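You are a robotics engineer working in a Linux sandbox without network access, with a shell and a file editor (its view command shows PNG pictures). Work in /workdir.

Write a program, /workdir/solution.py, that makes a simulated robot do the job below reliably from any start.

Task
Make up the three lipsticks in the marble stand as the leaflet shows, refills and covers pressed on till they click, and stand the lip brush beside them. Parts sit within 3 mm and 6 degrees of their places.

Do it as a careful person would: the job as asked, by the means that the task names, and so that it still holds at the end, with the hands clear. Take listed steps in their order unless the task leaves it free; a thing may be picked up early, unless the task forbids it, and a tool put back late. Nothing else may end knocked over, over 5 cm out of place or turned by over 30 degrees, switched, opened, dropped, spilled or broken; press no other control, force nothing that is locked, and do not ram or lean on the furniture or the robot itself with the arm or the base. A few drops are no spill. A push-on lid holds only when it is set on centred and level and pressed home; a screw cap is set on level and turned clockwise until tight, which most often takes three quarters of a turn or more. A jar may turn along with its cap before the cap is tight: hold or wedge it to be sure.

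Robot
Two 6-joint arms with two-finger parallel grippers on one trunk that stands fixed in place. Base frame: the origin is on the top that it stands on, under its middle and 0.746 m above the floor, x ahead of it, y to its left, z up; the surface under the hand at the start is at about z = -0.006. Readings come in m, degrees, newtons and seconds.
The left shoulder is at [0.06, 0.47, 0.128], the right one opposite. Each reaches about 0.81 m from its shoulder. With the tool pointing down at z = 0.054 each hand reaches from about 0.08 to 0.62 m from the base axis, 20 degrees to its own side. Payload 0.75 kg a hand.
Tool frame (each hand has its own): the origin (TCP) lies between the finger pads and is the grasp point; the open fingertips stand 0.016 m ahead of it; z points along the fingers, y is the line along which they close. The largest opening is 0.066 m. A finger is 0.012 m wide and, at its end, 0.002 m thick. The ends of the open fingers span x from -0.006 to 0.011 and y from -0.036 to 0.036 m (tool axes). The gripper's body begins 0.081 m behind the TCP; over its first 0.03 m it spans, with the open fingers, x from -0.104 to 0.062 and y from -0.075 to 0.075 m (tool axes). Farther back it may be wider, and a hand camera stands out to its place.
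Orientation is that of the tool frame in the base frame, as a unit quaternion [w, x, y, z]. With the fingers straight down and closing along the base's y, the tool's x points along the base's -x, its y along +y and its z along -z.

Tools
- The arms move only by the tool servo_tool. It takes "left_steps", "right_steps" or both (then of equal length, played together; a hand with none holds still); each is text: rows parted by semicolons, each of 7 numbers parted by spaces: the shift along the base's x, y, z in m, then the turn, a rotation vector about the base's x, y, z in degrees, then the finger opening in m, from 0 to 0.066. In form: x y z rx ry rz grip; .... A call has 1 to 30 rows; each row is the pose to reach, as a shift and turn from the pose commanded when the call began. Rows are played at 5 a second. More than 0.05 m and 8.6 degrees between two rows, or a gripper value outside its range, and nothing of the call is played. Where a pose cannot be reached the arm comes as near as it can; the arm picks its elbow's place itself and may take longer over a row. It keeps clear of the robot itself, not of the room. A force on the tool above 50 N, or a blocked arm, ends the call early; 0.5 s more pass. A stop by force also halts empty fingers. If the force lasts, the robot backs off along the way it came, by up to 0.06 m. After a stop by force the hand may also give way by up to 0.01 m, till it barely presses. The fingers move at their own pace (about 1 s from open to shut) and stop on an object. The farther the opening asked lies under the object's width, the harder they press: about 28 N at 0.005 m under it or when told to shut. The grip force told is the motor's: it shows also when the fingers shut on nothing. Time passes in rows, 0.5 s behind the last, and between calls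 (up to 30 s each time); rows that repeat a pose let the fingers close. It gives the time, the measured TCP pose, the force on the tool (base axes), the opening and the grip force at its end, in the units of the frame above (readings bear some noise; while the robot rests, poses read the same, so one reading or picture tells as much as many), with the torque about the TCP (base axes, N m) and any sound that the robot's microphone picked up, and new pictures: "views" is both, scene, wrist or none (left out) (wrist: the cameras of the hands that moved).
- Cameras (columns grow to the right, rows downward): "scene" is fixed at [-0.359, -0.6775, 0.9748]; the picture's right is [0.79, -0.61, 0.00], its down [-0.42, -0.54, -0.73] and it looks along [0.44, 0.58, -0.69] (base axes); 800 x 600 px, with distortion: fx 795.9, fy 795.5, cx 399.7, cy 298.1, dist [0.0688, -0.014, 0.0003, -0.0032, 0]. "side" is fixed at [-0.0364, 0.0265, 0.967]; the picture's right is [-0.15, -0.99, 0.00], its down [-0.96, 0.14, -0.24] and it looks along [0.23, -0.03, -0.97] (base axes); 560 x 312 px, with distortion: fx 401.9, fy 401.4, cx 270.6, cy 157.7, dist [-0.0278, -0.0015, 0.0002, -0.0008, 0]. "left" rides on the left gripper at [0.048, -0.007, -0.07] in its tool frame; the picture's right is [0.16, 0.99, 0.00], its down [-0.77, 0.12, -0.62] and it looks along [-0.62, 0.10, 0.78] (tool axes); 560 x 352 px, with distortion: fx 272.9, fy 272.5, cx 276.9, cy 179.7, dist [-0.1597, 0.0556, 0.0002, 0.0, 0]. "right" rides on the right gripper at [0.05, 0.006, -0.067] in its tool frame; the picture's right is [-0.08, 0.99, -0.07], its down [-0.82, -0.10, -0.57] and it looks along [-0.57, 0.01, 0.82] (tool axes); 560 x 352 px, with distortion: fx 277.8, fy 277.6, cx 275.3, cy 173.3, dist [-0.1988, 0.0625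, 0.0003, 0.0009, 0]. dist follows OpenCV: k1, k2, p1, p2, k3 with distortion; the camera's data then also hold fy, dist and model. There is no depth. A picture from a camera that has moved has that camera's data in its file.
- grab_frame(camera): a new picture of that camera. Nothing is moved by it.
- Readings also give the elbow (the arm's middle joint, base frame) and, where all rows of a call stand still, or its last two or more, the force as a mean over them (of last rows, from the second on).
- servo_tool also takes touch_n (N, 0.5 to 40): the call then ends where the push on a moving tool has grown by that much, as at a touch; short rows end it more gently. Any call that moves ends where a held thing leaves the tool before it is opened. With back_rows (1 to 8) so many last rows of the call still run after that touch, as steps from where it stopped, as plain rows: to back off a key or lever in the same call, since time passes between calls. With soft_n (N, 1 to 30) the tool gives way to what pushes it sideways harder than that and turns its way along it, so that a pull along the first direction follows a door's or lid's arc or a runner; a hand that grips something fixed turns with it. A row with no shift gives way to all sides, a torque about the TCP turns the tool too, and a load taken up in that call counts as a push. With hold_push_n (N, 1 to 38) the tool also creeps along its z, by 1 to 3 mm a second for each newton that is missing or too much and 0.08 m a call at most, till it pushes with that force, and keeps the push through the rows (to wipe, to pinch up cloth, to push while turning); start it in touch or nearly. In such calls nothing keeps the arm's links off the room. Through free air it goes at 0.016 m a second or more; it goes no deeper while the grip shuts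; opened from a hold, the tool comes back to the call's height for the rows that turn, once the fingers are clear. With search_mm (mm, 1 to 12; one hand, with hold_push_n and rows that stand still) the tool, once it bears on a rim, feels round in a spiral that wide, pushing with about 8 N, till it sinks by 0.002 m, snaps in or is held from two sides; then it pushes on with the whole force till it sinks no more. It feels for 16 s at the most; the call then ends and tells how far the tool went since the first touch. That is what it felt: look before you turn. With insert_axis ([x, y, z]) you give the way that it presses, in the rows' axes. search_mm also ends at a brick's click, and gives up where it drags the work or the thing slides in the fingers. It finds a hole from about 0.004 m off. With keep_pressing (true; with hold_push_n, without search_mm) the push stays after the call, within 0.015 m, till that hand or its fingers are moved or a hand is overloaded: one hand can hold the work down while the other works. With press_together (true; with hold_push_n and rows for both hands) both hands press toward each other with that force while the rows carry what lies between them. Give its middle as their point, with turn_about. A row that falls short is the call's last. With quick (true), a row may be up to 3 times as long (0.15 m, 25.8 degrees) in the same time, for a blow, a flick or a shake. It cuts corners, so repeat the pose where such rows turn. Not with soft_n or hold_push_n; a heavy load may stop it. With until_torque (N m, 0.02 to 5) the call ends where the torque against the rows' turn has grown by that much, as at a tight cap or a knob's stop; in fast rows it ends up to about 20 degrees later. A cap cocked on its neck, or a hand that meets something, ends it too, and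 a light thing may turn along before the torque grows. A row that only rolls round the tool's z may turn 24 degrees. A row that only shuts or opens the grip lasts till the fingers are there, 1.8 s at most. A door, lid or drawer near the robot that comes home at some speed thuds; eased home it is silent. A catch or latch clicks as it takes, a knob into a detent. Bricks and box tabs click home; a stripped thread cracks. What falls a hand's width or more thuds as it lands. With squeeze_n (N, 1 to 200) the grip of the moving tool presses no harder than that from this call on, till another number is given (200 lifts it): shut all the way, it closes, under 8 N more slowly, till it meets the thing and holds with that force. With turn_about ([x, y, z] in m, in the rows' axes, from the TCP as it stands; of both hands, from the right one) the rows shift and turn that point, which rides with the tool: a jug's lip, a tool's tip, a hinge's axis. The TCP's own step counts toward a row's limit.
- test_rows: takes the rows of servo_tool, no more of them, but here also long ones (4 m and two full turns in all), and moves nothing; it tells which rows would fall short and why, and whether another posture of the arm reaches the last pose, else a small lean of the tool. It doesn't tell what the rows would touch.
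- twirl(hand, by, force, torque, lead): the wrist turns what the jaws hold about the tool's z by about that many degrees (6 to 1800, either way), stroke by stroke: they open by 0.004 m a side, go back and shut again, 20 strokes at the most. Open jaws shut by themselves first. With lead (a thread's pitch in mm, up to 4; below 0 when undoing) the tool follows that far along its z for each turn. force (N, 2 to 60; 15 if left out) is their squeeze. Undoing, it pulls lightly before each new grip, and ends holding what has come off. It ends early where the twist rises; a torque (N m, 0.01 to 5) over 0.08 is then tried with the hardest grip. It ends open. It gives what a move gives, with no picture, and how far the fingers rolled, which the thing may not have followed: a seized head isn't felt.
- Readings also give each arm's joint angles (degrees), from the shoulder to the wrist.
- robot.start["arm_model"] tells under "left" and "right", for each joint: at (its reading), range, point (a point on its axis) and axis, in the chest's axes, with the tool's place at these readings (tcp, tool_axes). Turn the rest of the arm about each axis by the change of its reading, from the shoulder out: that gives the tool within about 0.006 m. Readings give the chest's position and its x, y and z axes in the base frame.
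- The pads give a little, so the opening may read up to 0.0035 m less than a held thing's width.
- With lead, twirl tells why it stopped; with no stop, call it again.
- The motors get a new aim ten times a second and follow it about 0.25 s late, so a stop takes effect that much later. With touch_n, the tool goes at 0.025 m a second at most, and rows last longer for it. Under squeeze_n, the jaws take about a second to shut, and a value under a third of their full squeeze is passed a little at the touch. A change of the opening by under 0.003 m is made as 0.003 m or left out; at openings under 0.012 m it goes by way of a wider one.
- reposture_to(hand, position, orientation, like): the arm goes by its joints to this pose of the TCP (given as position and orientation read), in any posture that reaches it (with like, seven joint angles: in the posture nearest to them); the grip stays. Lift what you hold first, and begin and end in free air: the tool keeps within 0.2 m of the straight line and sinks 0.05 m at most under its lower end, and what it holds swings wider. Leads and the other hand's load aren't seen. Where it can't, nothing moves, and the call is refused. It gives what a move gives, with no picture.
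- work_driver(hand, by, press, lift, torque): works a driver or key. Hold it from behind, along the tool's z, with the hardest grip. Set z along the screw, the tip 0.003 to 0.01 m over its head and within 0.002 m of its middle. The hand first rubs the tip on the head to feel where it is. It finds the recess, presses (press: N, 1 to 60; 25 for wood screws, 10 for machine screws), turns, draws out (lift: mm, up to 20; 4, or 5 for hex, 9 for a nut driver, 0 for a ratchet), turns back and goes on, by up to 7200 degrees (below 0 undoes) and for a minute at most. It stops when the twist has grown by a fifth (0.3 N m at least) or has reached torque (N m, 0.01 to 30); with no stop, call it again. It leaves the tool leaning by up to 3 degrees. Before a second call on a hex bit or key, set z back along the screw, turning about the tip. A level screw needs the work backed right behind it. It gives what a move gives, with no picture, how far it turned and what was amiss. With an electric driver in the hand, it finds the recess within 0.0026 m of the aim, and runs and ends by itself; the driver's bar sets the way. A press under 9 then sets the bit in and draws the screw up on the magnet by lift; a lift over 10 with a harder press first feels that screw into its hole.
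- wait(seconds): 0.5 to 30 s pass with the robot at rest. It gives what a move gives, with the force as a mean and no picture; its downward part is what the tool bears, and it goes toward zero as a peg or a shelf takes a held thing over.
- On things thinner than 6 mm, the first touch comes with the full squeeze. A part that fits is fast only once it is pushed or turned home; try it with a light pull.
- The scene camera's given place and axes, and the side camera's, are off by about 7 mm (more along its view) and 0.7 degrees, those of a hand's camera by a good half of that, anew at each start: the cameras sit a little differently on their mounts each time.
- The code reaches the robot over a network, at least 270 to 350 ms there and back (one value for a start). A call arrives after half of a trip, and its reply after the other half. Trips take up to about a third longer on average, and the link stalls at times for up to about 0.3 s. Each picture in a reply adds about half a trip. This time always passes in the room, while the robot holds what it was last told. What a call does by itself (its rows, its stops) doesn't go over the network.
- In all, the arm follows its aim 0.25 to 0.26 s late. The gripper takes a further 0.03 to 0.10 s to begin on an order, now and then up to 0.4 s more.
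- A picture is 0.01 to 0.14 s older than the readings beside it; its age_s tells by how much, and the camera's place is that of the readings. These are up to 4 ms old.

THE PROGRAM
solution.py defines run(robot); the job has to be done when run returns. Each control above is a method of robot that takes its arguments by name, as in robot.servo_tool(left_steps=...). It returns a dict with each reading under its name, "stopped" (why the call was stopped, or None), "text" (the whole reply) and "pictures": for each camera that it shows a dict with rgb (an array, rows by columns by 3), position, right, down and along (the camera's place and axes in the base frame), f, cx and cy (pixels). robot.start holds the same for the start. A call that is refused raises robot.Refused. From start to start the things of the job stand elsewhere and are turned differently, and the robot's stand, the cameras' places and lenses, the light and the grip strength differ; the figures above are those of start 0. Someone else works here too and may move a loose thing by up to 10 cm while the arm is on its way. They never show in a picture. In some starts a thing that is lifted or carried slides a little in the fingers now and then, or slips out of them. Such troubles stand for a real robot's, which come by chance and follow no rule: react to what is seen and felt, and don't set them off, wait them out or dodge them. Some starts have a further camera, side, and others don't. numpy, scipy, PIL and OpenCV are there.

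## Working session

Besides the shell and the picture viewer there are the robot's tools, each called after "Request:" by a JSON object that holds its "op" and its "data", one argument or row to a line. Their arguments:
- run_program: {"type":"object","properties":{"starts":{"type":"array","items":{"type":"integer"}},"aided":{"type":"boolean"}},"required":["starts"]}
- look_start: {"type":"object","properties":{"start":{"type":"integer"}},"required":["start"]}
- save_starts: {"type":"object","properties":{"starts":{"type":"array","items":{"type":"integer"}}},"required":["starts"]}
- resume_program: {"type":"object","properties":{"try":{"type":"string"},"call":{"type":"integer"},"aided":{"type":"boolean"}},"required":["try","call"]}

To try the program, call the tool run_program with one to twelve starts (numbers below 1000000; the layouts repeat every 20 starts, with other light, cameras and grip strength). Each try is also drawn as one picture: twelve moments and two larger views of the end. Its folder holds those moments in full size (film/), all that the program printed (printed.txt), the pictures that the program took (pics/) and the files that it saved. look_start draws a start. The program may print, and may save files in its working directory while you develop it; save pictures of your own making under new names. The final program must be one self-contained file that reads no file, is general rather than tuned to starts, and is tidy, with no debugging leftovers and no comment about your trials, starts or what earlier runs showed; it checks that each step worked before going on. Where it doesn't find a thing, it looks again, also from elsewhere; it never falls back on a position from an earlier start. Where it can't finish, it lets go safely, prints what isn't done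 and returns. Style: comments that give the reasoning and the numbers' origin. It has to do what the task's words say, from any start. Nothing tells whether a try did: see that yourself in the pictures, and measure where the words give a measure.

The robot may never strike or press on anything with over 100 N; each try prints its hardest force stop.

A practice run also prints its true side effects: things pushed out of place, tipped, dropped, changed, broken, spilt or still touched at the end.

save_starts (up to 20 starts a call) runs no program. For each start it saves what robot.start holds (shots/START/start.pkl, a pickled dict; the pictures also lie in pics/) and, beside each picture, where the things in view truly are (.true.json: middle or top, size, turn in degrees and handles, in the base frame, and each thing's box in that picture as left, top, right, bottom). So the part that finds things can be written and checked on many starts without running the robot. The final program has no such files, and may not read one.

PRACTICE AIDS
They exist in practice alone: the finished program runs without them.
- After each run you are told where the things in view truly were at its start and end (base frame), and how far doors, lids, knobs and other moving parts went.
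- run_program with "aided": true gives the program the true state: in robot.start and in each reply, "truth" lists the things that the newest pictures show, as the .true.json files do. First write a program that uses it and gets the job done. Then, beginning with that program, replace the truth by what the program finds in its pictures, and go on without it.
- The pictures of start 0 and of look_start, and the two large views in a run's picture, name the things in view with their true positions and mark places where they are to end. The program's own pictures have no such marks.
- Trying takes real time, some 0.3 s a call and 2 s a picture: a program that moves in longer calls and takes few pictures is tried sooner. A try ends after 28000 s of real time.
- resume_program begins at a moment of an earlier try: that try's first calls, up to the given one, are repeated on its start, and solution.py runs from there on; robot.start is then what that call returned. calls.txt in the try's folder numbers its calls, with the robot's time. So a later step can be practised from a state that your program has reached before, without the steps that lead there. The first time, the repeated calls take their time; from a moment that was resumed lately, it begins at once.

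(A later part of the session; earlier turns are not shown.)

```bash
cd /workdir; tail -n +171 truth.txt
```

```text
  lipstick refill        [0.366, 0.154, 0.003] [0.015, 0.015, 0.056] 4.0 90 [-0.004, 0.011] 
  lipstick refill        [0.393, 0.074, 0.028] [0.015, 0.015, 0.056] -90.0 0 [0.0, 0.055] 
  lipstick refill        [0.45, 0.095, 0.003] [0.015, 0.015, 0.056] -97.0 90 [-0.004, 0.011] 
  marble lipstick stand  [0.228, 0.058, 0.011] [0.173, 0.071, 0.03] 59.0 0 [-0.004, 0.026] 
  refill rack            [0.391, 0.052, 0.006] [0.179, 0.049, 0.02] -93.0 0 [-0.004, 0.016] 
== 11 ['scene', 'right', 'left', 'side'] [0.3456, 0.0653, 0.2166] [0.3607, -0.2092, 0.2191] [-0.0995  0.4654  0.7319] [-0.2057 -0.0285  1.227 ]
  case board             [0.232, 0.206, 0.002] [0.079, 0.205, 0.006] -93.0 0 [-0.001, 0.006] 
  cover board            [0.238, -0.174, 0.002] [0.079, 0.205, 0.006] -102.0 0 [-0.001, 0.006] 
  lip brush              [0.328, -0.037, 0.052] [0.011, 0.011, 0.099] 26.0 0 [0.003, 0.102] 
  lipstick case          [0.174, 0.243, 0.024] [0.022, 0.022, 0.036] 155.0 0 [0.006, 0.042] 
  lipstick case          [0.214, 0.193, 0.024] [0.022, 0.022, 0.036] 162.0 0 [0.006, 0.042] 
  lipstick case          [0.286, 0.23, 0.024] [0.022, 0.022, 0.036] 153.0 0 [0.006, 0.042] 
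  lipstick cover         [0.192, -0.169, 0.017] [0.022, 0.022, 0.048] 33.0 90 [0.006, 0.028] 
  lipstick cover         [0.272, -0.201, 0.017] [0.022, 0.022, 0.048] 158.0 90 [0.006, 0.028] 
  lipstick cover         [0.313, -0.11, 0.01] [0.022, 0.022, 0.048] -81.0 90 [-0.001, 0.021] 
  lipstick leaflet       [0.519, 0.005, 0.132] [0.42, 0.193, 0.265] -90.0 0 [-0.001, 0.265] 
  lipstick refill        [0.324, 0.086, 0.028] [0.014, 0.014, 0.051] 164.0 0 [0.003, 0.054] 
  lipstick refill        [0.325, 0.045, 0.028] [0.014, 0.014, 0.051] 40.0 0 [0.003, 0.054] 
  lipstick refill        [0.373, -0.027, 0.006] [0.014, 0.014, 0.051] 73.0 90 [-0.001, 0.013] 
  marble lipstick stand  [0.196, -0.027, 0.013] [0.157, 0.065, 0.028] -28.0 0 [-0.001, 0.027] 
  refill rack            [0.326, 0.024, 0.008] [0.163, 0.044, 0.019] -88.0 0 [-0.001, 0.018] 
== 12 ['scene', 'right', 'left', 'side'] [0.3488, 0.0466, 0.2123] [0.3746, -0.2667, 0.2437] [-0.3764 -0.4376  0.5729] [-0.0314  0.0979  0.9606]
  case board             [0.264, 0.166, -0.005] [0.079, 0.208, 0.006] -94.0 0 [-0.007, -0.002] 
  cover board            [0.217, -0.213, -0.005] [0.079, 0.208, 0.006] 74.0 180 [-0.007, -0.002] 
  lip brush              [0.306, -0.083, 0.054] [0.013, 0.013, 0.114] -112.0 0 [-0.003, 0.111] 
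  lipstick case          [0.162, 0.175, 0.019] [0.026, 0.026, 0.041] 144.0 0 [-0.002, 0.04] 
  lipstick case          [0.195, 0.228, 0.013] [0.026, 0.026, 0.041] 69.0 0 [-0.007, 0.034] 
  lipstick case          [0.367, 0.234, 0.005] [0.026, 0.026, 0.041] 166.0 90 [-0.007, 0.018] 
  lipstick cover         [0.132, -0.151, 0.011] [0.026, 0.026, 0.055] 109.0 90 [-0.002, 0.024] 
  lipstick cover         [0.185, -0.192, 0.011] [0.026, 0.026, 0.055] 50.0 90 [-0.002, 0.024] 
  lipstick cover         [0.308, -0.227, 0.011] [0.026, 0.026, 0.055] 10.0 90 [-0.002, 0.024] 
  lipstick leaflet       [0.506, -0.09, 0.125] [0.42, 0.193, 0.265] -97.0 0 [-0.007, 0.258] 
  lipstick refill        [0.317, 0.01, 0.026] [0.016, 0.016, 0.058] -144.0 0 [-0.003, 0.055] 
  lipstick refill        [0.32, 0.095, 0.001] [0.016, 0.016, 0.058] -98.0 90 [-0.007, 0.009] 
  lipstick refill        [0.361, -0.02, 0.001] [0.016, 0.016, 0.058] 156.0 90 [-0.007, 0.009] 
  marble lipstick stand  [0.169, -0.016, 0.009] [0.181, 0.074, 0.032] 114.0 0 [-0.007, 0.025] 
  refill rack            [0.314, -0.013, 0.003] [0.187, 0.051, 0.021] -97.0 0 [-0.007, 0.014] 
== 13 ['scene', 'right', 'left', 'side'] [0.3337, 0.1105, 0.2111] [0.3628, -0.2045, 0.2122] [0.6262 0.5705 0.6092] [ 0.0986 -0.0267  0.9495]
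  case board             [0.324, 0.222, -0.005] [0.078, 0.218, 0.006] -89.0 0 [-0.008, -0.002] 
  cover board            [0.343, -0.141, -0.005] [0.078, 0.218, 0.006] -84.0 0 [-0.008, -0.002] 
  lip brush              [0.407, -0.047, 0.052] [0.013, 0.013, 0.112] -142.0 0 [-0.004, 0.108] 
  lipstick case          [0.237, 0.185, 0.019] [0.025, 0.025, 0.041] 87.0 0 [-0.002, 0.039] 
  lipstick case          [0.259, 0.142, 0.012] [0.025, 0.025, 0.041] 86.0 0 [-0.008, 0.033] 
  lipstick case          [0.314, 0.246, 0.019] [0.025, 0.025, 0.041] 99.0 0 [-0.002, 0.039] 
  lipstick cover         [0.225, -0.125, 0.01] [0.025, 0.025, 0.054] -174.0 98 [-0.008, 0.027] 
  lipstick cover         [0.356, -0.138, 0.025] [0.025, 0.025, 0.054] 73.0 0 [-0.002, 0.052] 
  lipstick cover         [0.447, -0.157, 0.011] [0.025, 0.025, 0.054] 5.0 90 [-0.002, 0.023] 
  lipstick leaflet       [0.612, -0.009, 0.125] [0.42, 0.193, 0.265] -95.0 0 [-0.008, 0.257] 
  lipstick refill        [0.425, -0.005, 0.025] [0.016, 0.016, 0.057] -152.0 0 [-0.004, 0.053] 
  lipstick refill        [0.442, 0.038, 0.025] [0.016, 0.016, 0.057] -35.0 0 [-0.004, 0.053] 
  lipstick refill        [0.46, 0.08, 0.025] [0.016, 0.016, 0.057] 4.0 0 [-0.004, 0.053] 
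  marble lipstick stand  [0.297, 0.001, 0.008] [0.177, 0.073, 0.031] -83.0 0 [-0.008, 0.023] 
  refill rack            [0.434, 0.016, 0.002] [0.184, 0.05, 0.021] -112.0 0 [-0.008, 0.013] 
== 14 ['scene', 'right', 'left', 'side'] [0.2877, 0.0081, 0.2133] [0.3095, -0.2822, 0.3421] [-0.2586 -0.4026  0.7528] [-0.26    0.1718  1.2409]
  case board             [0.269, 0.15, -0.003] [0.082, 0.227, 0.006] -93.0 0 [-0.005, 0.0] 
  cover board            [0.242, -0.205, -0.003] [0.082, 0.227, 0.006] -100.0 0 [-0.005, 0.0] 
  lip brush              [0.336, -0.104, 0.054] [0.013, 0.013, 0.111] -48.0 0 [-0.001, 0.11] 
  lipstick case          [0.171, 0.095, 0.015] [0.025, 0.025, 0.041] 99.0 0 [-0.005, 0.035] 
  lipstick case          [0.251, 0.211, 0.017] [0.025, 0.025, 0.041] 67.0 14 [-0.006, 0.04] 
  lipstick case          [0.322, 0.146, 0.02] [0.025, 0.025, 0.041] 161.0 0 [0.0, 0.041] 
  lipstick cover         [0.121, -0.143, 0.01] [0.025, 0.025, 0.054] 132.0 90 [-0.005, 0.025] 
  lipstick cover         [0.189, -0.206, 0.013] [0.025, 0.025, 0.054] 100.0 90 [0.0, 0.025] 
  lipstick cover         [0.319, -0.23, 0.013] [0.025, 0.025, 0.054] -50.0 90 [0.0, 0.025] 
  lipstick leaflet       [0.525, -0.016, 0.127] [0.42, 0.193, 0.265] -97.0 0 [-0.005, 0.26] 
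  lipstick refill        [0.301, -0.004, 0.002] [0.016, 0.016, 0.057] -94.0 90 [-0.005, 0.01] 
  lipstick refill        [0.336, -0.058, 0.027] [0.016, 0.016, 0.057] 132.0 0 [-0.001, 0.056] 
  lipstick refill        [0.386, 0.045, 0.002] [0.016, 0.016, 0.057] -92.0 90 [-0.005, 0.01] 
  marble lipstick stand  [0.178, -0.051, 0.01] [0.177, 0.073, 0.031] -42.0 0 [-0.005, 0.026] 
  refill rack            [0.337, -0.035, 0.005] [0.183, 0.05, 0.021] -91.0 0 [-0.005, 0.015] 
== 15 ['scene', 'right', 'left', 'side'] [0.285, 0.0422, 0.2671] [0.3579, -0.2141, 0.2159] [-0.4106 -0.5111  1.0394] [0.2658 0.0086 1.0127]
  case board             [0.312, 0.204, -0.001] [0.085, 0.227, 0.006] -96.0 0 [-0.004, 0.002] 
  cover board            [0.266, -0.153, -0.001] [0.085, 0.227, 0.006] -100.0 0 [-0.004, 0.002] 
  lip brush              [0.371, -0.042, 0.051] [0.012, 0.012, 0.101] 112.0 0 [0.0, 0.101] 
  lipstick case          [0.333, 0.162, 0.021] [0.023, 0.023, 0.037] 38.0 0 [0.002, 0.039] 
  lipstick case          [0.387, 0.175, 0.021] [0.023, 0.023, 0.037] -76.0 0 [0.002, 0.039] 
  lipstick case          [0.392, 0.235, 0.021] [0.023, 0.023, 0.037] 72.0 0 [0.002, 0.039] 
  lipstick cover         [0.153, -0.178, 0.013] [0.023, 0.023, 0.049] -100.0 101 [-0.004, 0.031] 
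  lipstick cover         [0.216, -0.174, 0.014] [0.023, 0.023, 0.049] -112.0 90 [0.002, 0.025] 
  lipstick cover         [0.339, -0.134, 0.014] [0.023, 0.023, 0.049] 68.0 90 [0.002, 0.025] 
  lipstick leaflet       [0.576, 0.085, 0.129] [0.42, 0.193, 0.265] -97.0 0 [-0.004, 0.262] 
  lipstick refill        [0.367, 0.041, 0.026] [0.014, 0.014, 0.052] 26.0 0 [0.0, 0.052] 
  lipstick refill        [0.369, 0.0, 0.026] [0.014, 0.014, 0.052] 5.0 0 [0.0, 0.052] 
  lipstick refill        [0.426, 0.113, 0.003] [0.014, 0.014, 0.052] 110.0 90 [-0.004, 0.01] 
  marble lipstick stand  [0.235, 0.014, 0.01] [0.161, 0.066, 0.028] -131.0 0 [-0.004, 0.025] 
  refill rack            [0.368, 0.02, 0.006] [0.167, 0.045, 0.019] -87.0 0 [-0.004, 0.015] 
== 16 ['scene', 'right', 'left', 'side'] [0.3384, 0.0954, 0.2151] [0.309, -0.1692, 0.2636] [-0.182   0.4737  0.7196] [-0.2572 -0.0181  1.2378]
  case board             [0.289, 0.183, -0.001] [0.083, 0.194, 0.006] -92.0 0 [-0.004, 0.002] 
  cover board            [0.305, -0.157, -0.001] [0.083, 0.194, 0.006] -86.0 0 [-0.004, 0.002] 
  lip brush              [0.389, -0.059, 0.055] [0.013, 0.013, 0.111] -125.0 0 [0.0, 0.111] 
  lipstick case          [0.166, 0.167, 0.016] [0.025, 0.025, 0.04] -156.0 0 [-0.004, 0.036] 
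  lipstick case          [0.273, 0.143, 0.022] [0.025, 0.025, 0.04] 143.0 0 [0.002, 0.042] 
  lipstick case          [0.29, 0.211, 0.022] [0.025, 0.025, 0.04] 136.0 0 [0.002, 0.042] 
  lipstick cover         [0.186, -0.135, 0.012] [0.025, 0.025, 0.054] -176.0 83 [-0.004, 0.028] 
  lipstick cover         [0.255, -0.104, 0.012] [0.025, 0.025, 0.054] 94.0 98 [-0.004, 0.028] 
  lipstick cover         [0.334, -0.164, 0.014] [0.025, 0.025, 0.054] 81.0 90 [0.002, 0.026] 
  lipstick leaflet       [0.568, 0.082, 0.128] [0.42, 0.193, 0.265] -85.0 0 [-0.004, 0.261] 
  lipstick refill        [0.371, 0.03, 0.028] [0.016, 0.016, 0.057] 70.0 0 [0.0, 0.056] 
  lipstick refill        [0.38, -0.015, 0.028] [0.016, 0.016, 0.057] -32.0 0 [0.0, 0.056] 
  lipstick refill        [0.415, 0.123, 0.003] [0.016, 0.016, 0.057] -90.0 90 [-0.004, 0.011] 
  marble lipstick stand  [0.234, 0.017, 0.011] [0.176, 0.073, 0.031] 46.0 0 [-0.004, 0.027] 
  refill rack            [0.375, 0.008, 0.006] [0.182, 0.05, 0.021] -79.0 0 [-0.004, 0.016] 
== 17 ['scene', 'right', 'left', 'side'] [0.2881, -0.0035, 0.2109] [0.4149, -0.3621, 0.249] [-0.3714 -0.542   1.1121] [ 0.0408 -0.0193  1.0041]
  case board             [0.282, 0.133, -0.006] [0.074, 0.2, 0.006] -98.0 0 [-0.009, -0.003] 
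  cover board            [0.206, -0.189, -0.006] [0.074, 0.2, 0.006] -104.0 0 [-0.009, -0.003] 
  lip brush              [0.32, -0.104, 0.053] [0.013, 0.013, 0.115] 91.0 0 [-0.004, 0.111] 
  lipstick case          [0.234, 0.126, 0.018] [0.026, 0.026, 0.042] -118.0 0 [-0.003, 0.039] 
  lipstick case          [0.269, 0.198, 0.012] [0.026, 0.026, 0.042] 153.0 0 [-0.009, 0.033] 
  lipstick case          [0.367, 0.182, 0.012] [0.026, 0.026, 0.042] -159.0 0 [-0.009, 0.033] 
  lipstick cover         [0.152, -0.186, 0.01] [0.026, 0.026, 0.056] -82.0 90 [-0.003, 0.023] 
  lipstick cover         [0.205, -0.194, 0.01] [0.026, 0.026, 0.056] 90.0 90 [-0.003, 0.023] 
  lipstick cover         [0.31, -0.191, 0.01] [0.026, 0.026, 0.056] -38.0 90 [-0.003, 0.023] 
  lipstick leaflet       [0.506, -0.059, 0.124] [0.42, 0.193, 0.265] -98.0 0 [-0.009, 0.257] 
  lipstick refill        [0.286, -0.037, -0.001] [0.016, 0.016, 0.059] 80.0 90 [-0.009, 0.007] 
  lipstick refill        [0.29, 0.032, -0.001] [0.016, 0.016, 0.059] 70.0 90 [-0.009, 0.007] 
  lipstick refill        [0.376, -0.02, -0.001] [0.016, 0.016, 0.059] 77.0 90 [-0.009, 0.007] 
  marble lipstick stand  [0.157, -0.038, 0.007] [0.183, 0.075, 0.032] 23.0 0 [-0.009, 0.024] 
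  refill rack            [0.328, -0.033, 0.002] [0.19, 0.052, 0.022] -96.0 0 [-0.009, 0.013] 
== 18 ['scene', 'right', 'left', 'side'] [0.335, 0.1077, 0.2179] [0.2959, -0.1923, 0.3053] [-0.2122 -0.4928  0.6401] [-0.0768  0.086   0.9347]
  case board             [0.276, 0.199, 0.002] [0.082, 0.194, 0.006] -73.0 0 [-0.001, 0.004] 
  cover board            [0.26, -0.144, 0.002] [0.082, 0.194, 0.006] -92.0 0 [-0.001, 0.004] 
  lip brush              [0.364, -0.057, 0.055] [0.012, 0.012, 0.105] -156.0 0 [0.003, 0.108] 
  lipstick case          [0.168, 0.233, 0.018] [0.024, 0.024, 0.038] -29.0 0 [-0.001, 0.037] 
  lipstick case          [0.336, 0.188, 0.024] [0.024, 0.024, 0.038] 12.0 0 [0.004, 0.043] 
  lipstick case          [0.398, 0.233, 0.011] [0.024, 0.024, 0.038] 175.0 90 [-0.001, 0.022] 
  lipstick cover         [0.213, -0.135, 0.016] [0.024, 0.024, 0.051] 77.0 90 [0.004, 0.028] 
  lipstick cover         [0.266, -0.168, 0.016] [0.024, 0.024, 0.051] -15.0 90 [0.004, 0.028] 
  lipstick cover         [0.368, -0.166, 0.015] [0.024, 0.024, 0.051] -2.0 97 [-0.001, 0.031] 
  lipstick leaflet       [0.537, -0.023, 0.131] [0.42, 0.193, 0.265] -92.0 0 [-0.001, 0.264] 
  lipstick refill        [0.312, 0.017, 0.006] [0.015, 0.015, 0.054] -113.0 90 [-0.001, 0.014] 
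  lipstick refill        [0.353, 0.12, 0.006] [0.015, 0.015, 0.054] 180.0 90 [-0.001, 0.014] 
  lipstick refill        [0.367, -0.013, 0.03] [0.015, 0.015, 0.054] -150.0 0 [0.003, 0.057] 
  marble lipstick stand  [0.194, 0.038, 0.014] [0.168, 0.069, 0.03] -24.0 0 [-0.001, 0.028] 
  refill rack            [0.369, 0.008, 0.009] [0.174, 0.047, 0.02] -94.0 0 [-0.001, 0.018] 
== 19 ['scene', 'right', 'left', 'side'] [0.3469, 0.0584, 0.2082] [0.2908, -0.1998, 0.3085] [-0.2802 -0.4224  0.6839] [-0.1588  0.1383  0.9034]
  case board             [0.215, 0.213, -0.005] [0.076, 0.206, 0.006] -85.0 0 [-0.008, -0.002] 
  cover board            [0.231, -0.154, -0.005] [0.076, 0.206, 0.006] -92.0 0 [-0.008, -0.002] 
  lip brush              [0.304, -0.032, 0.045] [0.012, 0.012, 0.099] 50.0 0 [-0.005, 0.095] 
  lipstick case          [0.114, 0.133, 0.01] [0.022, 0.022, 0.036] 74.0 0 [-0.008, 0.028] 
  lipstick case          [0.198, 0.137, 0.01] [0.022, 0.022, 0.036] -51.0 0 [-0.008, 0.028] 
  lipstick case          [0.286, 0.226, 0.016] [0.022, 0.022, 0.036] -10.0 0 [-0.002, 0.034] 
  lipstick cover         [0.128, -0.106, 0.008] [0.022, 0.022, 0.048] 89.0 97 [-0.008, 0.024] 
  lipstick cover         [0.25, -0.171, 0.009] [0.022, 0.022, 0.048] 87.0 90 [-0.002, 0.02] 
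  lipstick cover         [0.326, -0.153, 0.009] [0.022, 0.022, 0.048] -7.0 90 [-0.002, 0.02] 
  lipstick leaflet       [0.492, 0.077, 0.124] [0.42, 0.193, 0.265] -88.0 0 [-0.008, 0.257] 
  lipstick refill        [0.272, 0.043, 0.021] [0.014, 0.014, 0.051] -11.0 0 [-0.005, 0.046] 
  lipstick refill        [0.288, 0.006, 0.021] [0.014, 0.014, 0.051] -75.0 0 [-0.005, 0.046] 
  lipstick refill        [0.349, 0.092, -0.001] [0.014, 0.014, 0.051] -96.0 90 [-0.008, 0.006] 
  marble lipstick stand  [0.167, 0.012, 0.006] [0.158, 0.065, 0.028] -94.0 0 [-0.008, 0.02] 
  refill rack            [0.28, 0.025, 0.001] [0.163, 0.045, 0.019] -66.0 0 [-0.008, 0.01] 
```

```bash
cd /workdir; mkdir -p v; python3 -c "
from PIL import Image
for k in range(5):
    im=Image.new('RGB',(1600,1200))
    for i in range(4):
        im.paste(Image.open(f'shots/{k*4+i}/pics/000_scene.png'),(800*(i%2),600*(i//2)))
    im.save(f'v/scene{k}.png')
for k in range(2):
    im=Image.new('RGB',(1680,1248))
    for i in range(12):
        if k*12+i<20: im.paste(Image.open(f'shots/{k*12+i}/pics/000_side.png'),(560*(i%3),312*(i//3)))
    im.save(f'v/side{k}.png')
"
```

```text
(no output)
```

View /workdir/v/scene0.png

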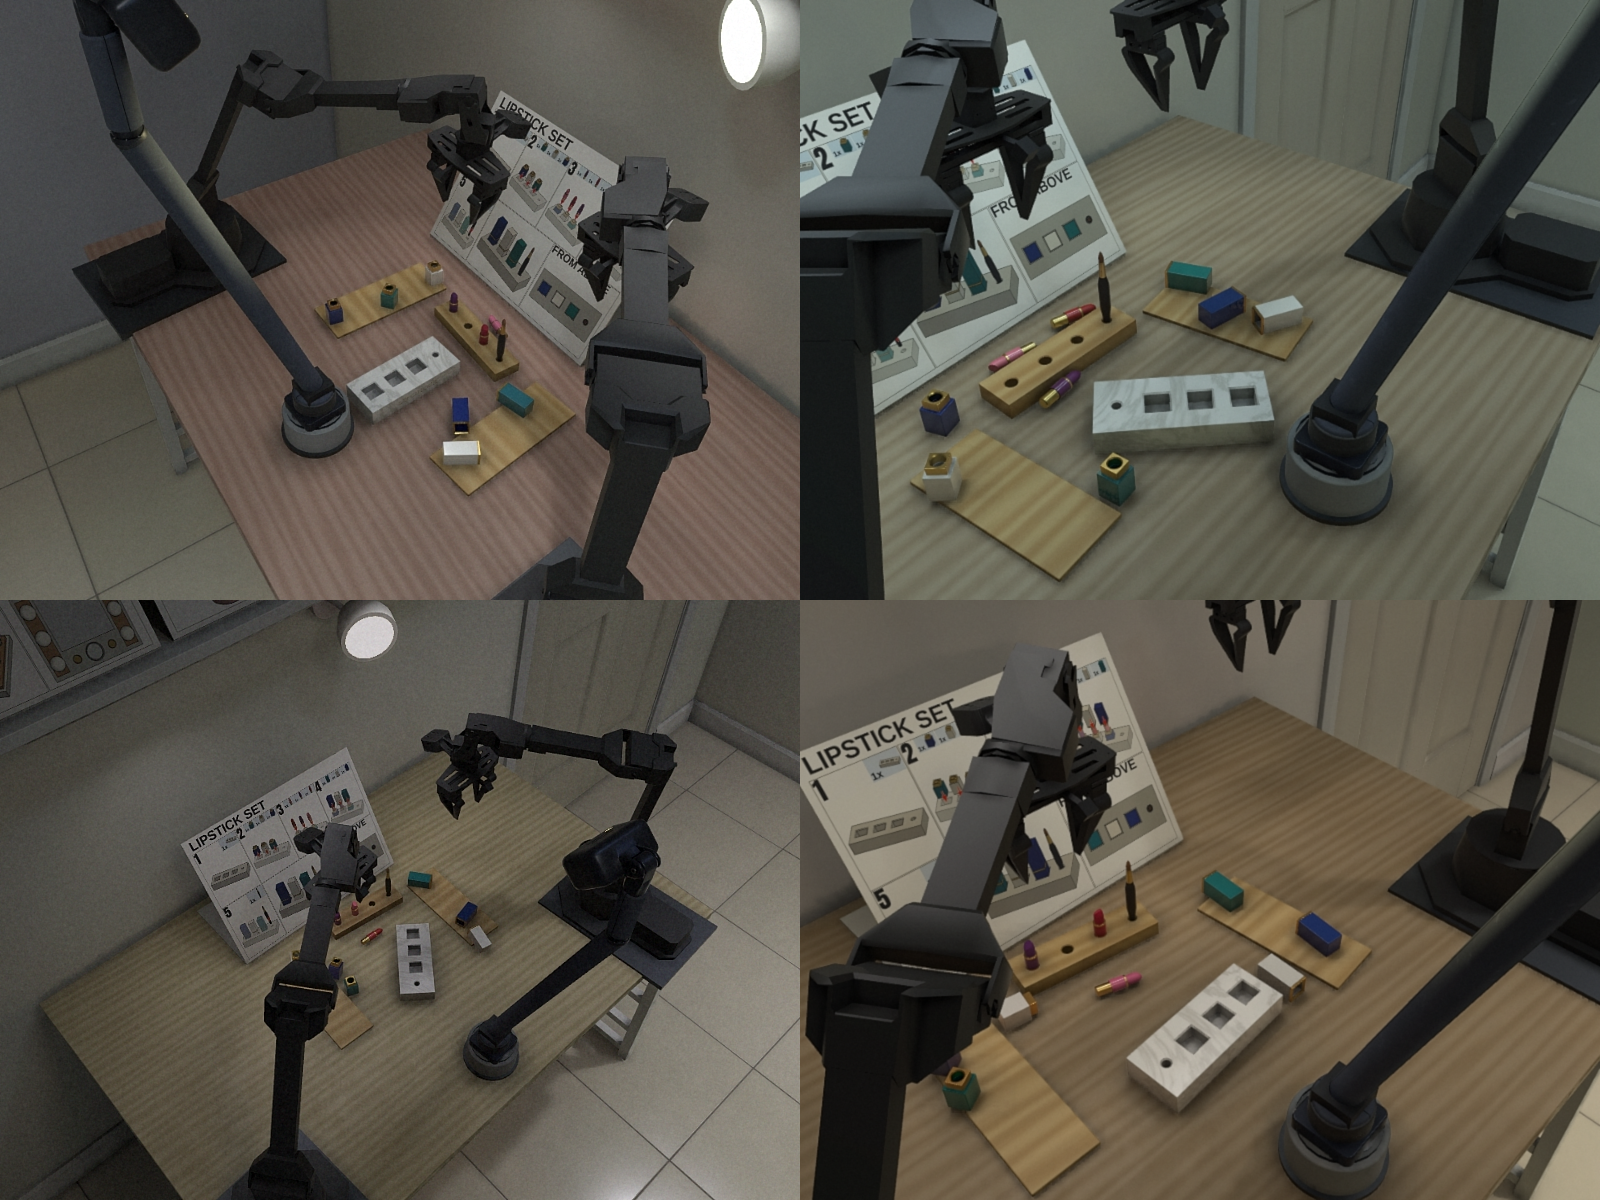

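View /workdir/v/side0.png

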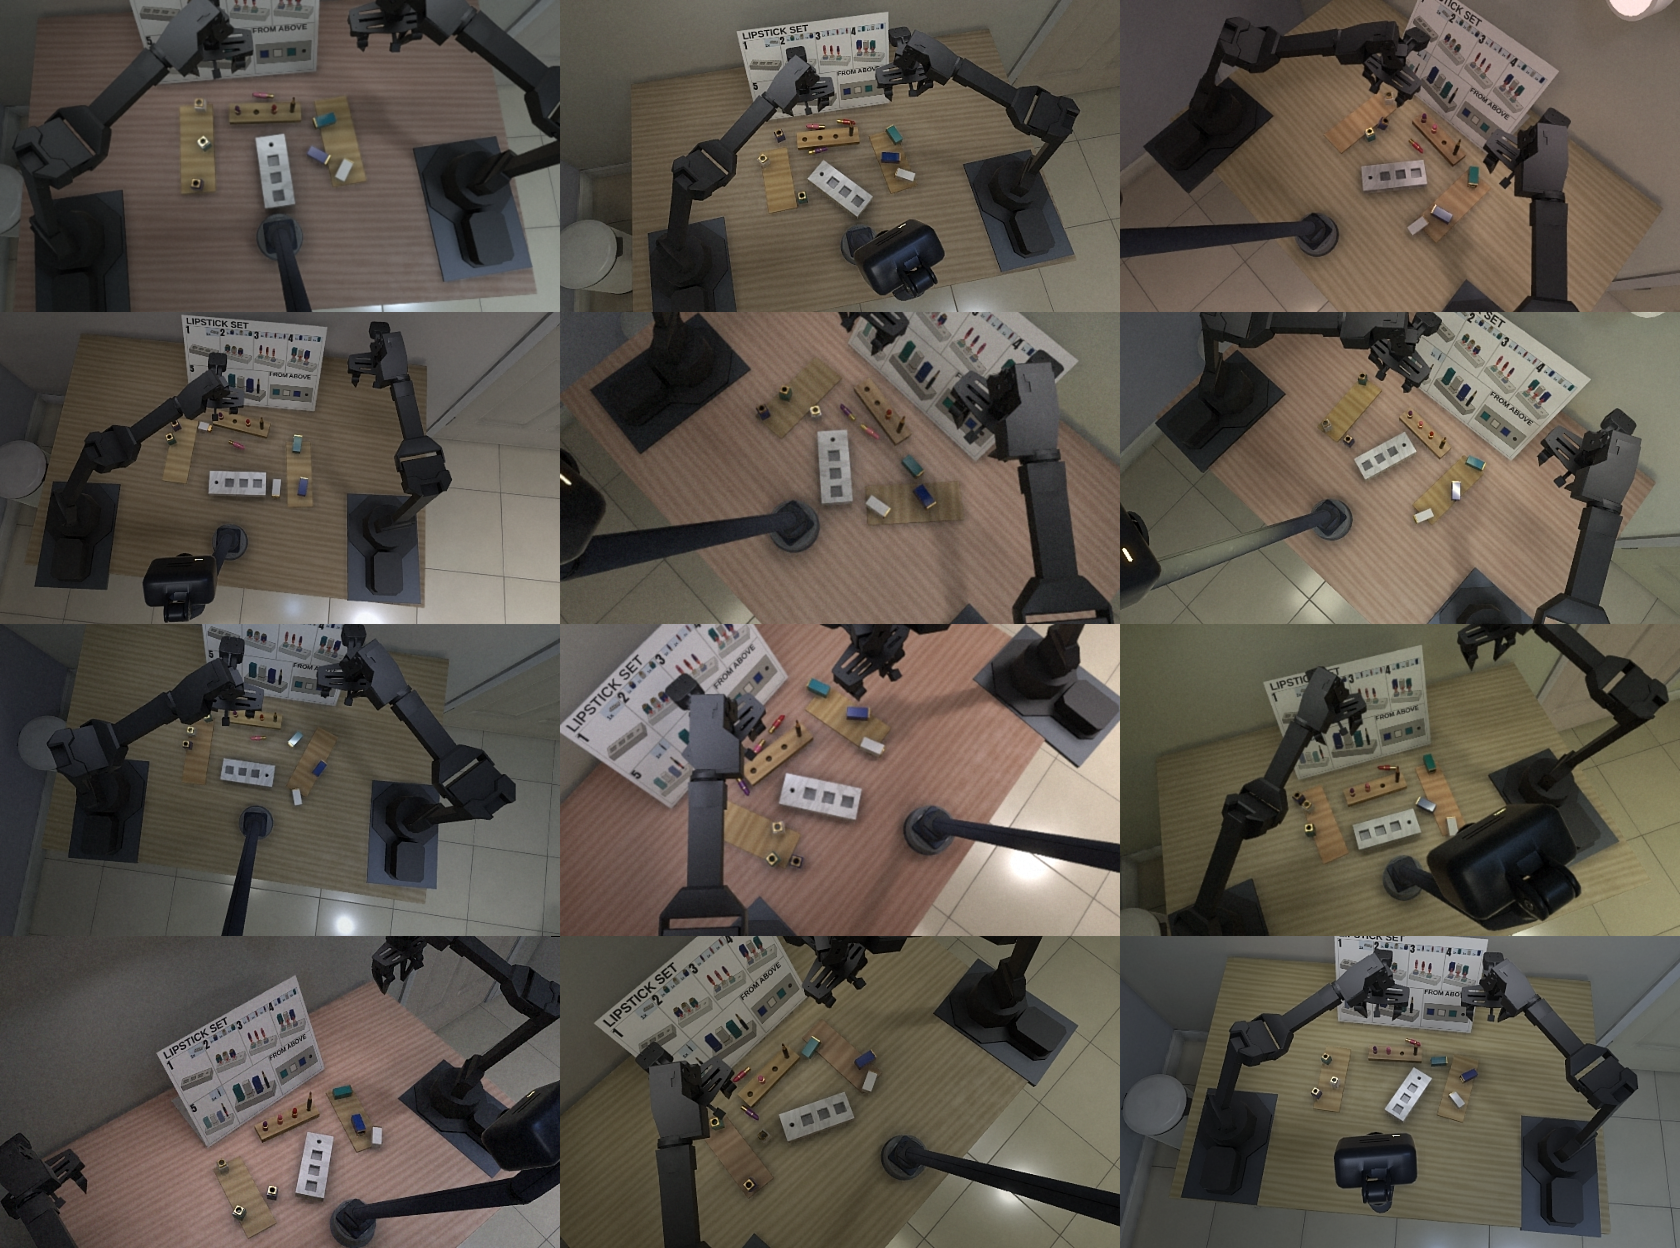

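```bash
cd /workdir; python3 -c "
from PIL import Image
im=Image.open('shots/1/pics/000_scene.png').crop((90,230,530,530)).resize((1760,1200),Image.BICUBIC); im.save('v/a.png')
im=Image.open('shots/9/pics/000_scene.png'); im.resize((1600,1200),Image.BICUBIC).save('v/b.png')
"
```

```text
(no output)
```

View /workdir/v/a.png

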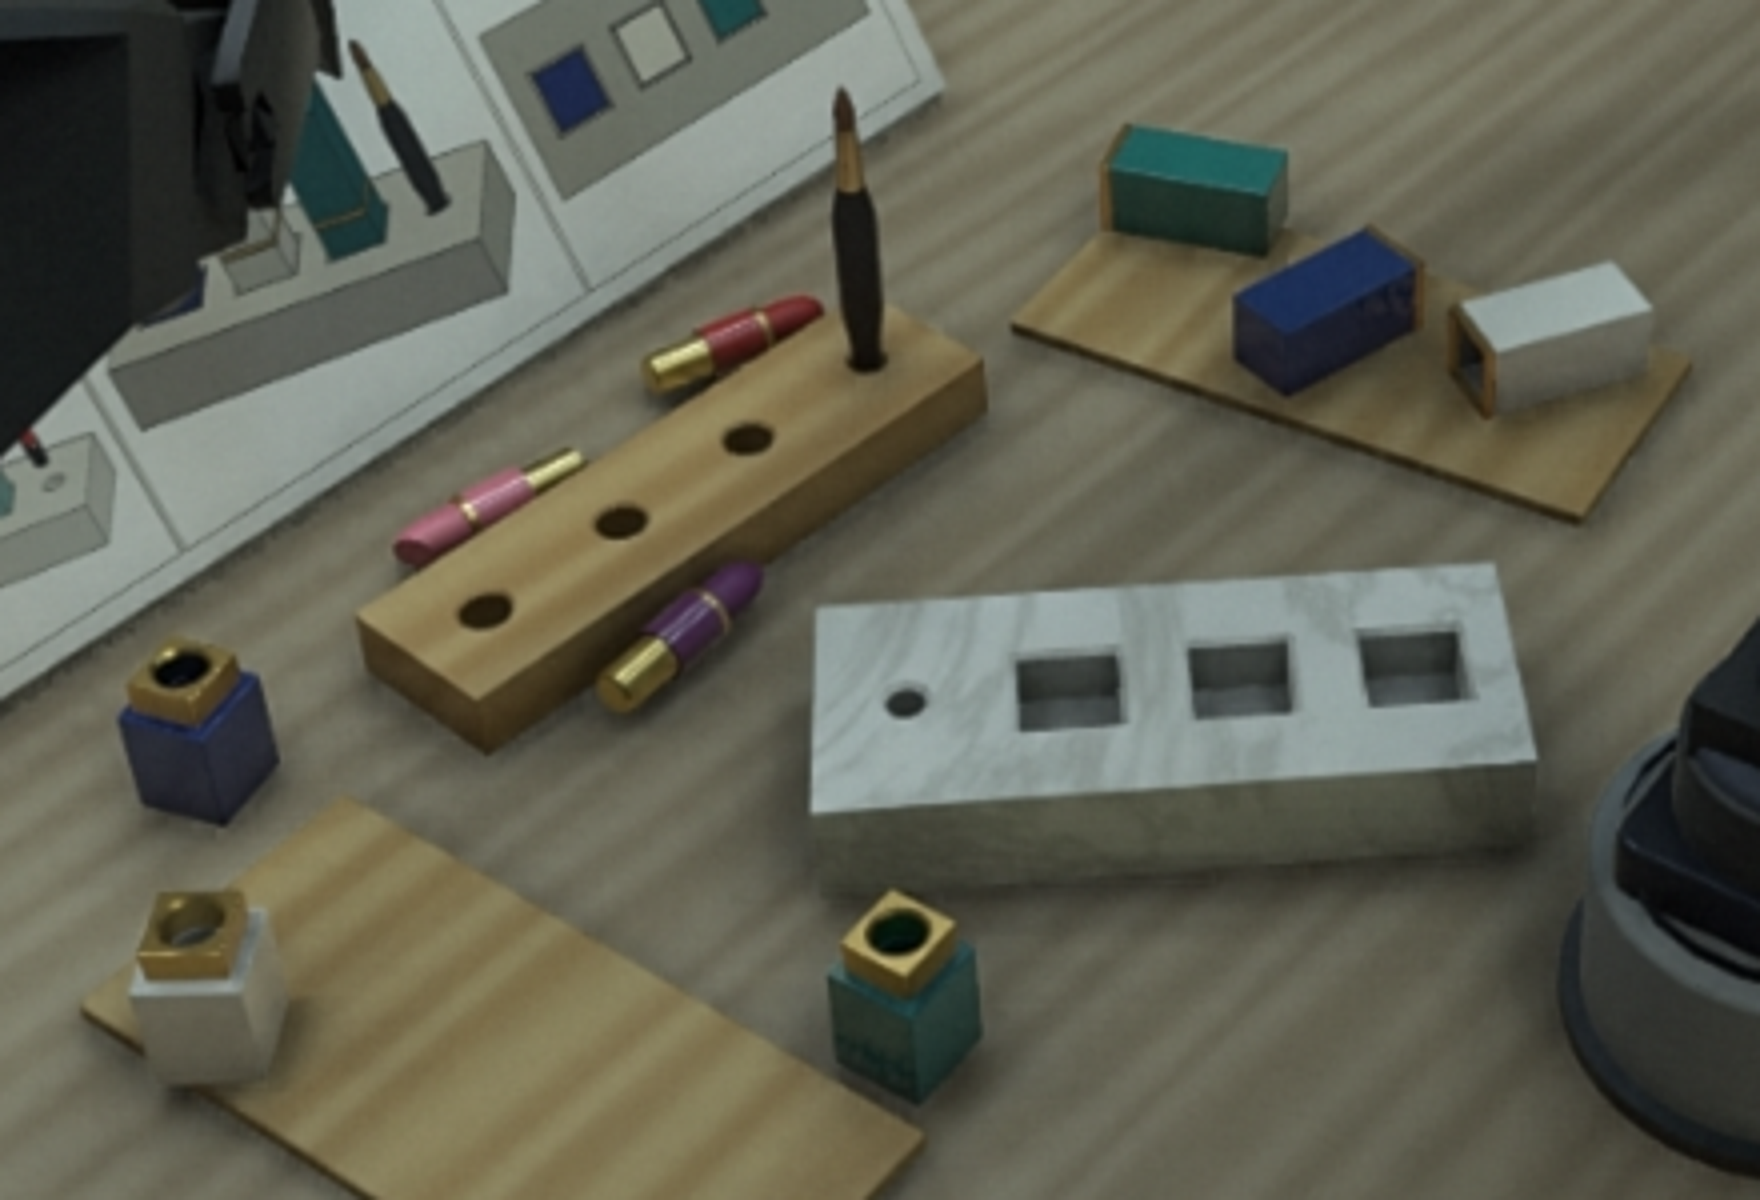

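View /workdir/v/b.png

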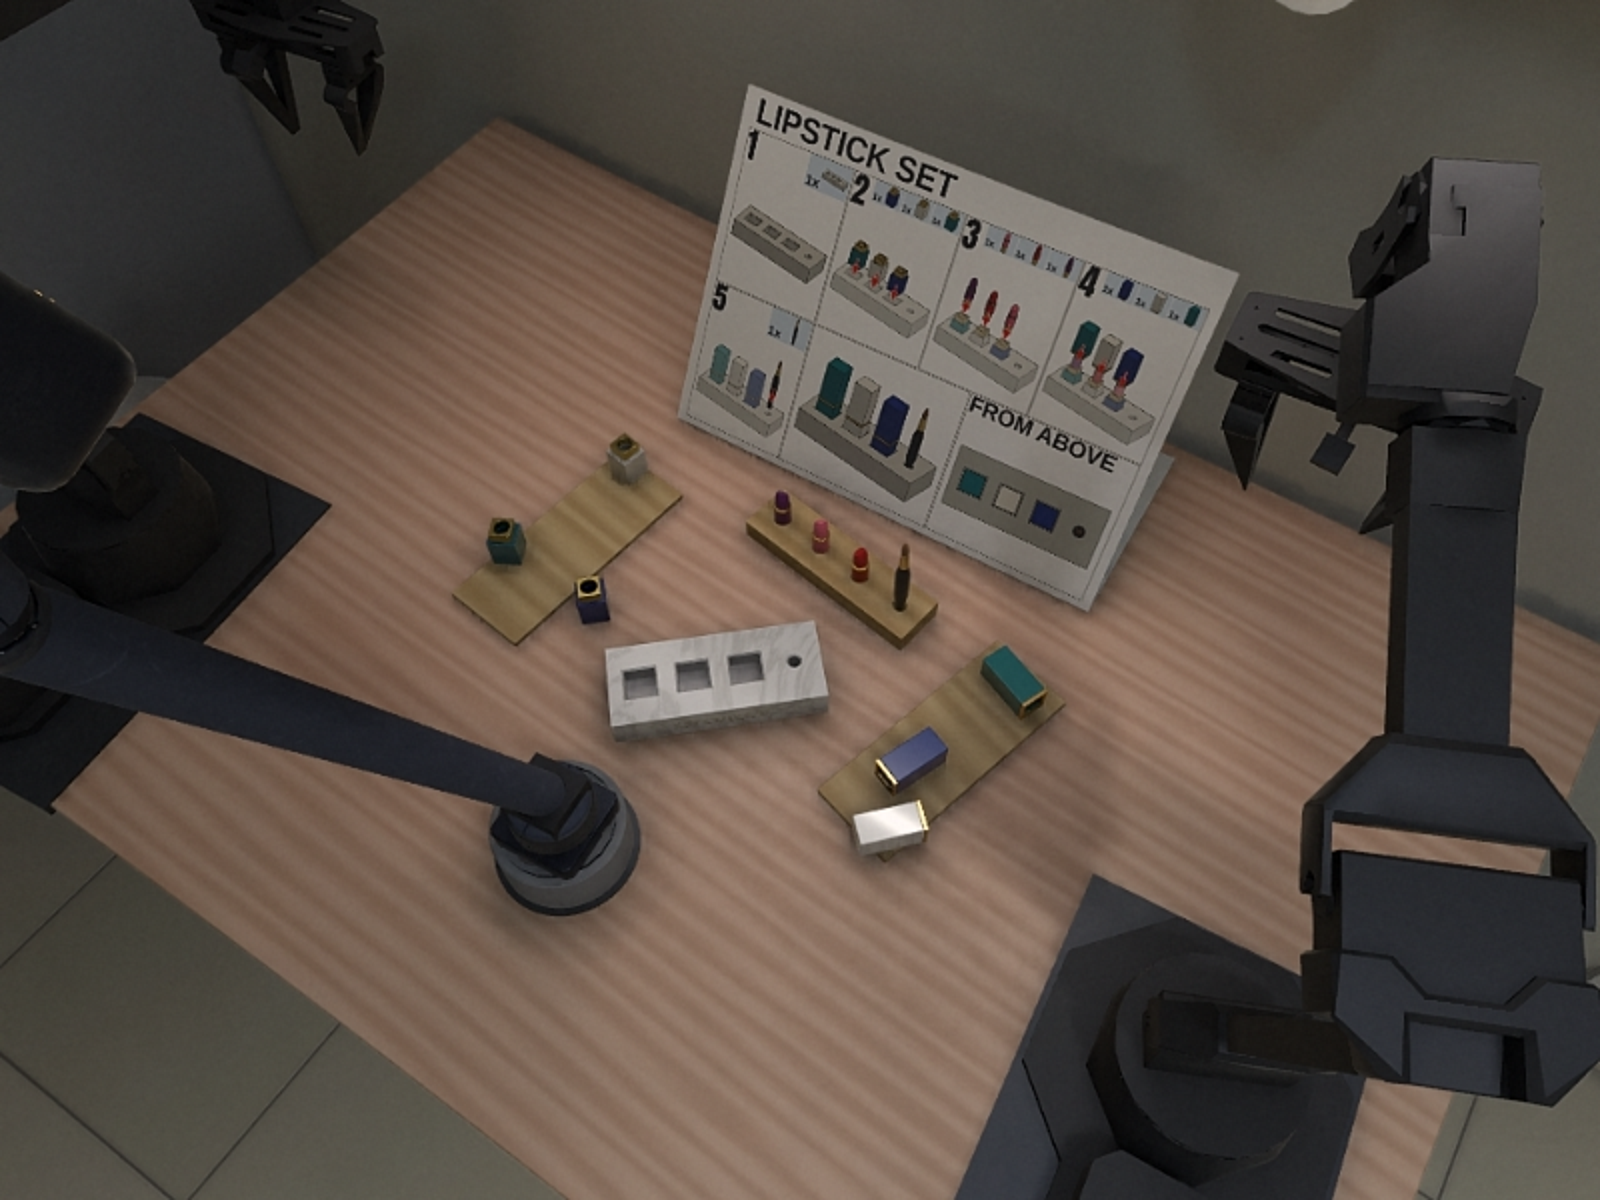

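Request:
{"op": "save_starts", "data": {
  "starts": [20,21,22,23,24,25,26,27,28,29,30,31,32,33,34,35,36,37,38,39]
}}

```text
shots/20: start.pkl, pics/000_scene.true.json, pics/000_right.true.json, pics/000_left.true.json, pics/000_side.true.json
shots/21: start.pkl, pics/000_scene.true.json, pics/000_right.true.json, pics/000_left.true.json, pics/000_side.true.json
shots/22: start.pkl, pics/000_scene.true.json, pics/000_right.true.json, pics/000_left.true.json, pics/000_side.true.json
shots/23: start.pkl, pics/000_scene.true.json, pics/000_right.true.json, pics/000_left.true.json, pics/000_side.true.json
shots/24: start.pkl, pics/000_scene.true.json, pics/000_right.true.json, pics/000_left.true.json, pics/000_side.true.json
shots/25: start.pkl, pics/000_scene.true.json, pics/000_right.true.json, pics/000_left.true.json, pics/000_side.true.json
shots/26: start.pkl, pics/000_scene.true.json, pics/000_right.true.json, pics/000_left.true.json, pics/000_side.true.json
shots/27: start.pkl, pics/000_scene.true.json, pics/000_right.true.json, pics/000_left.true.json, pics/000_side.true.json
shots/28: start.pkl, pics/000_scene.true.json, pics/000_right.true.json, pics/000_left.true.json, pics/000_side.true.json
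shots/29: start.pkl, pics/000_scene.true.json, pics/000_right.true.json, pics/000_left.true.json, pics/000_side.true.json
shots/30: start.pkl, pics/000_scene.true.json, pics/000_right.true.json, pics/000_left.true.json, pics/000_side.true.json
shots/31: start.pkl, pics/000_scene.true.json, pics/000_right.true.json, pics/000_left.true.json, pics/000_side.true.json
shots/32: start.pkl, pics/000_scene.true.json, pics/000_right.true.json, pics/000_left.true.json, pics/000_side.true.json
shots/33: start.pkl, pics/000_scene.true.json, pics/000_right.true.json, pics/000_left.true.json, pics/000_side.true.json
shots/34: start.pkl, pics/000_scene.true.json, pics/000_right.true.json, pics/000_left.true.json, pics/000_side.true.json
shots/35: start.pkl, pics/000_scene.true.json, pics/000_right.true.json, pics/000_left.true.json, pics/000_side.true.json
shots/36: start.pkl, pics/000_scene.true.json, pics/000_right.true.json, pics/000_left.true.json, pics/000_side.true.json
shots/37: start.pkl, pics/000_scene.true.json, pics/000_right.true.json, pics/000_left.true.json, pics/000_side.true.json
shots/38: start.pkl, pics/000_scene.true.json, pics/000_right.true.json, pics/000_left.true.json, pics/000_side.true.json
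shots/39: start.pkl, pics/000_scene.true.json, pics/000_right.true.json, pics/000_left.true.json, pics/000_side.true.json
```

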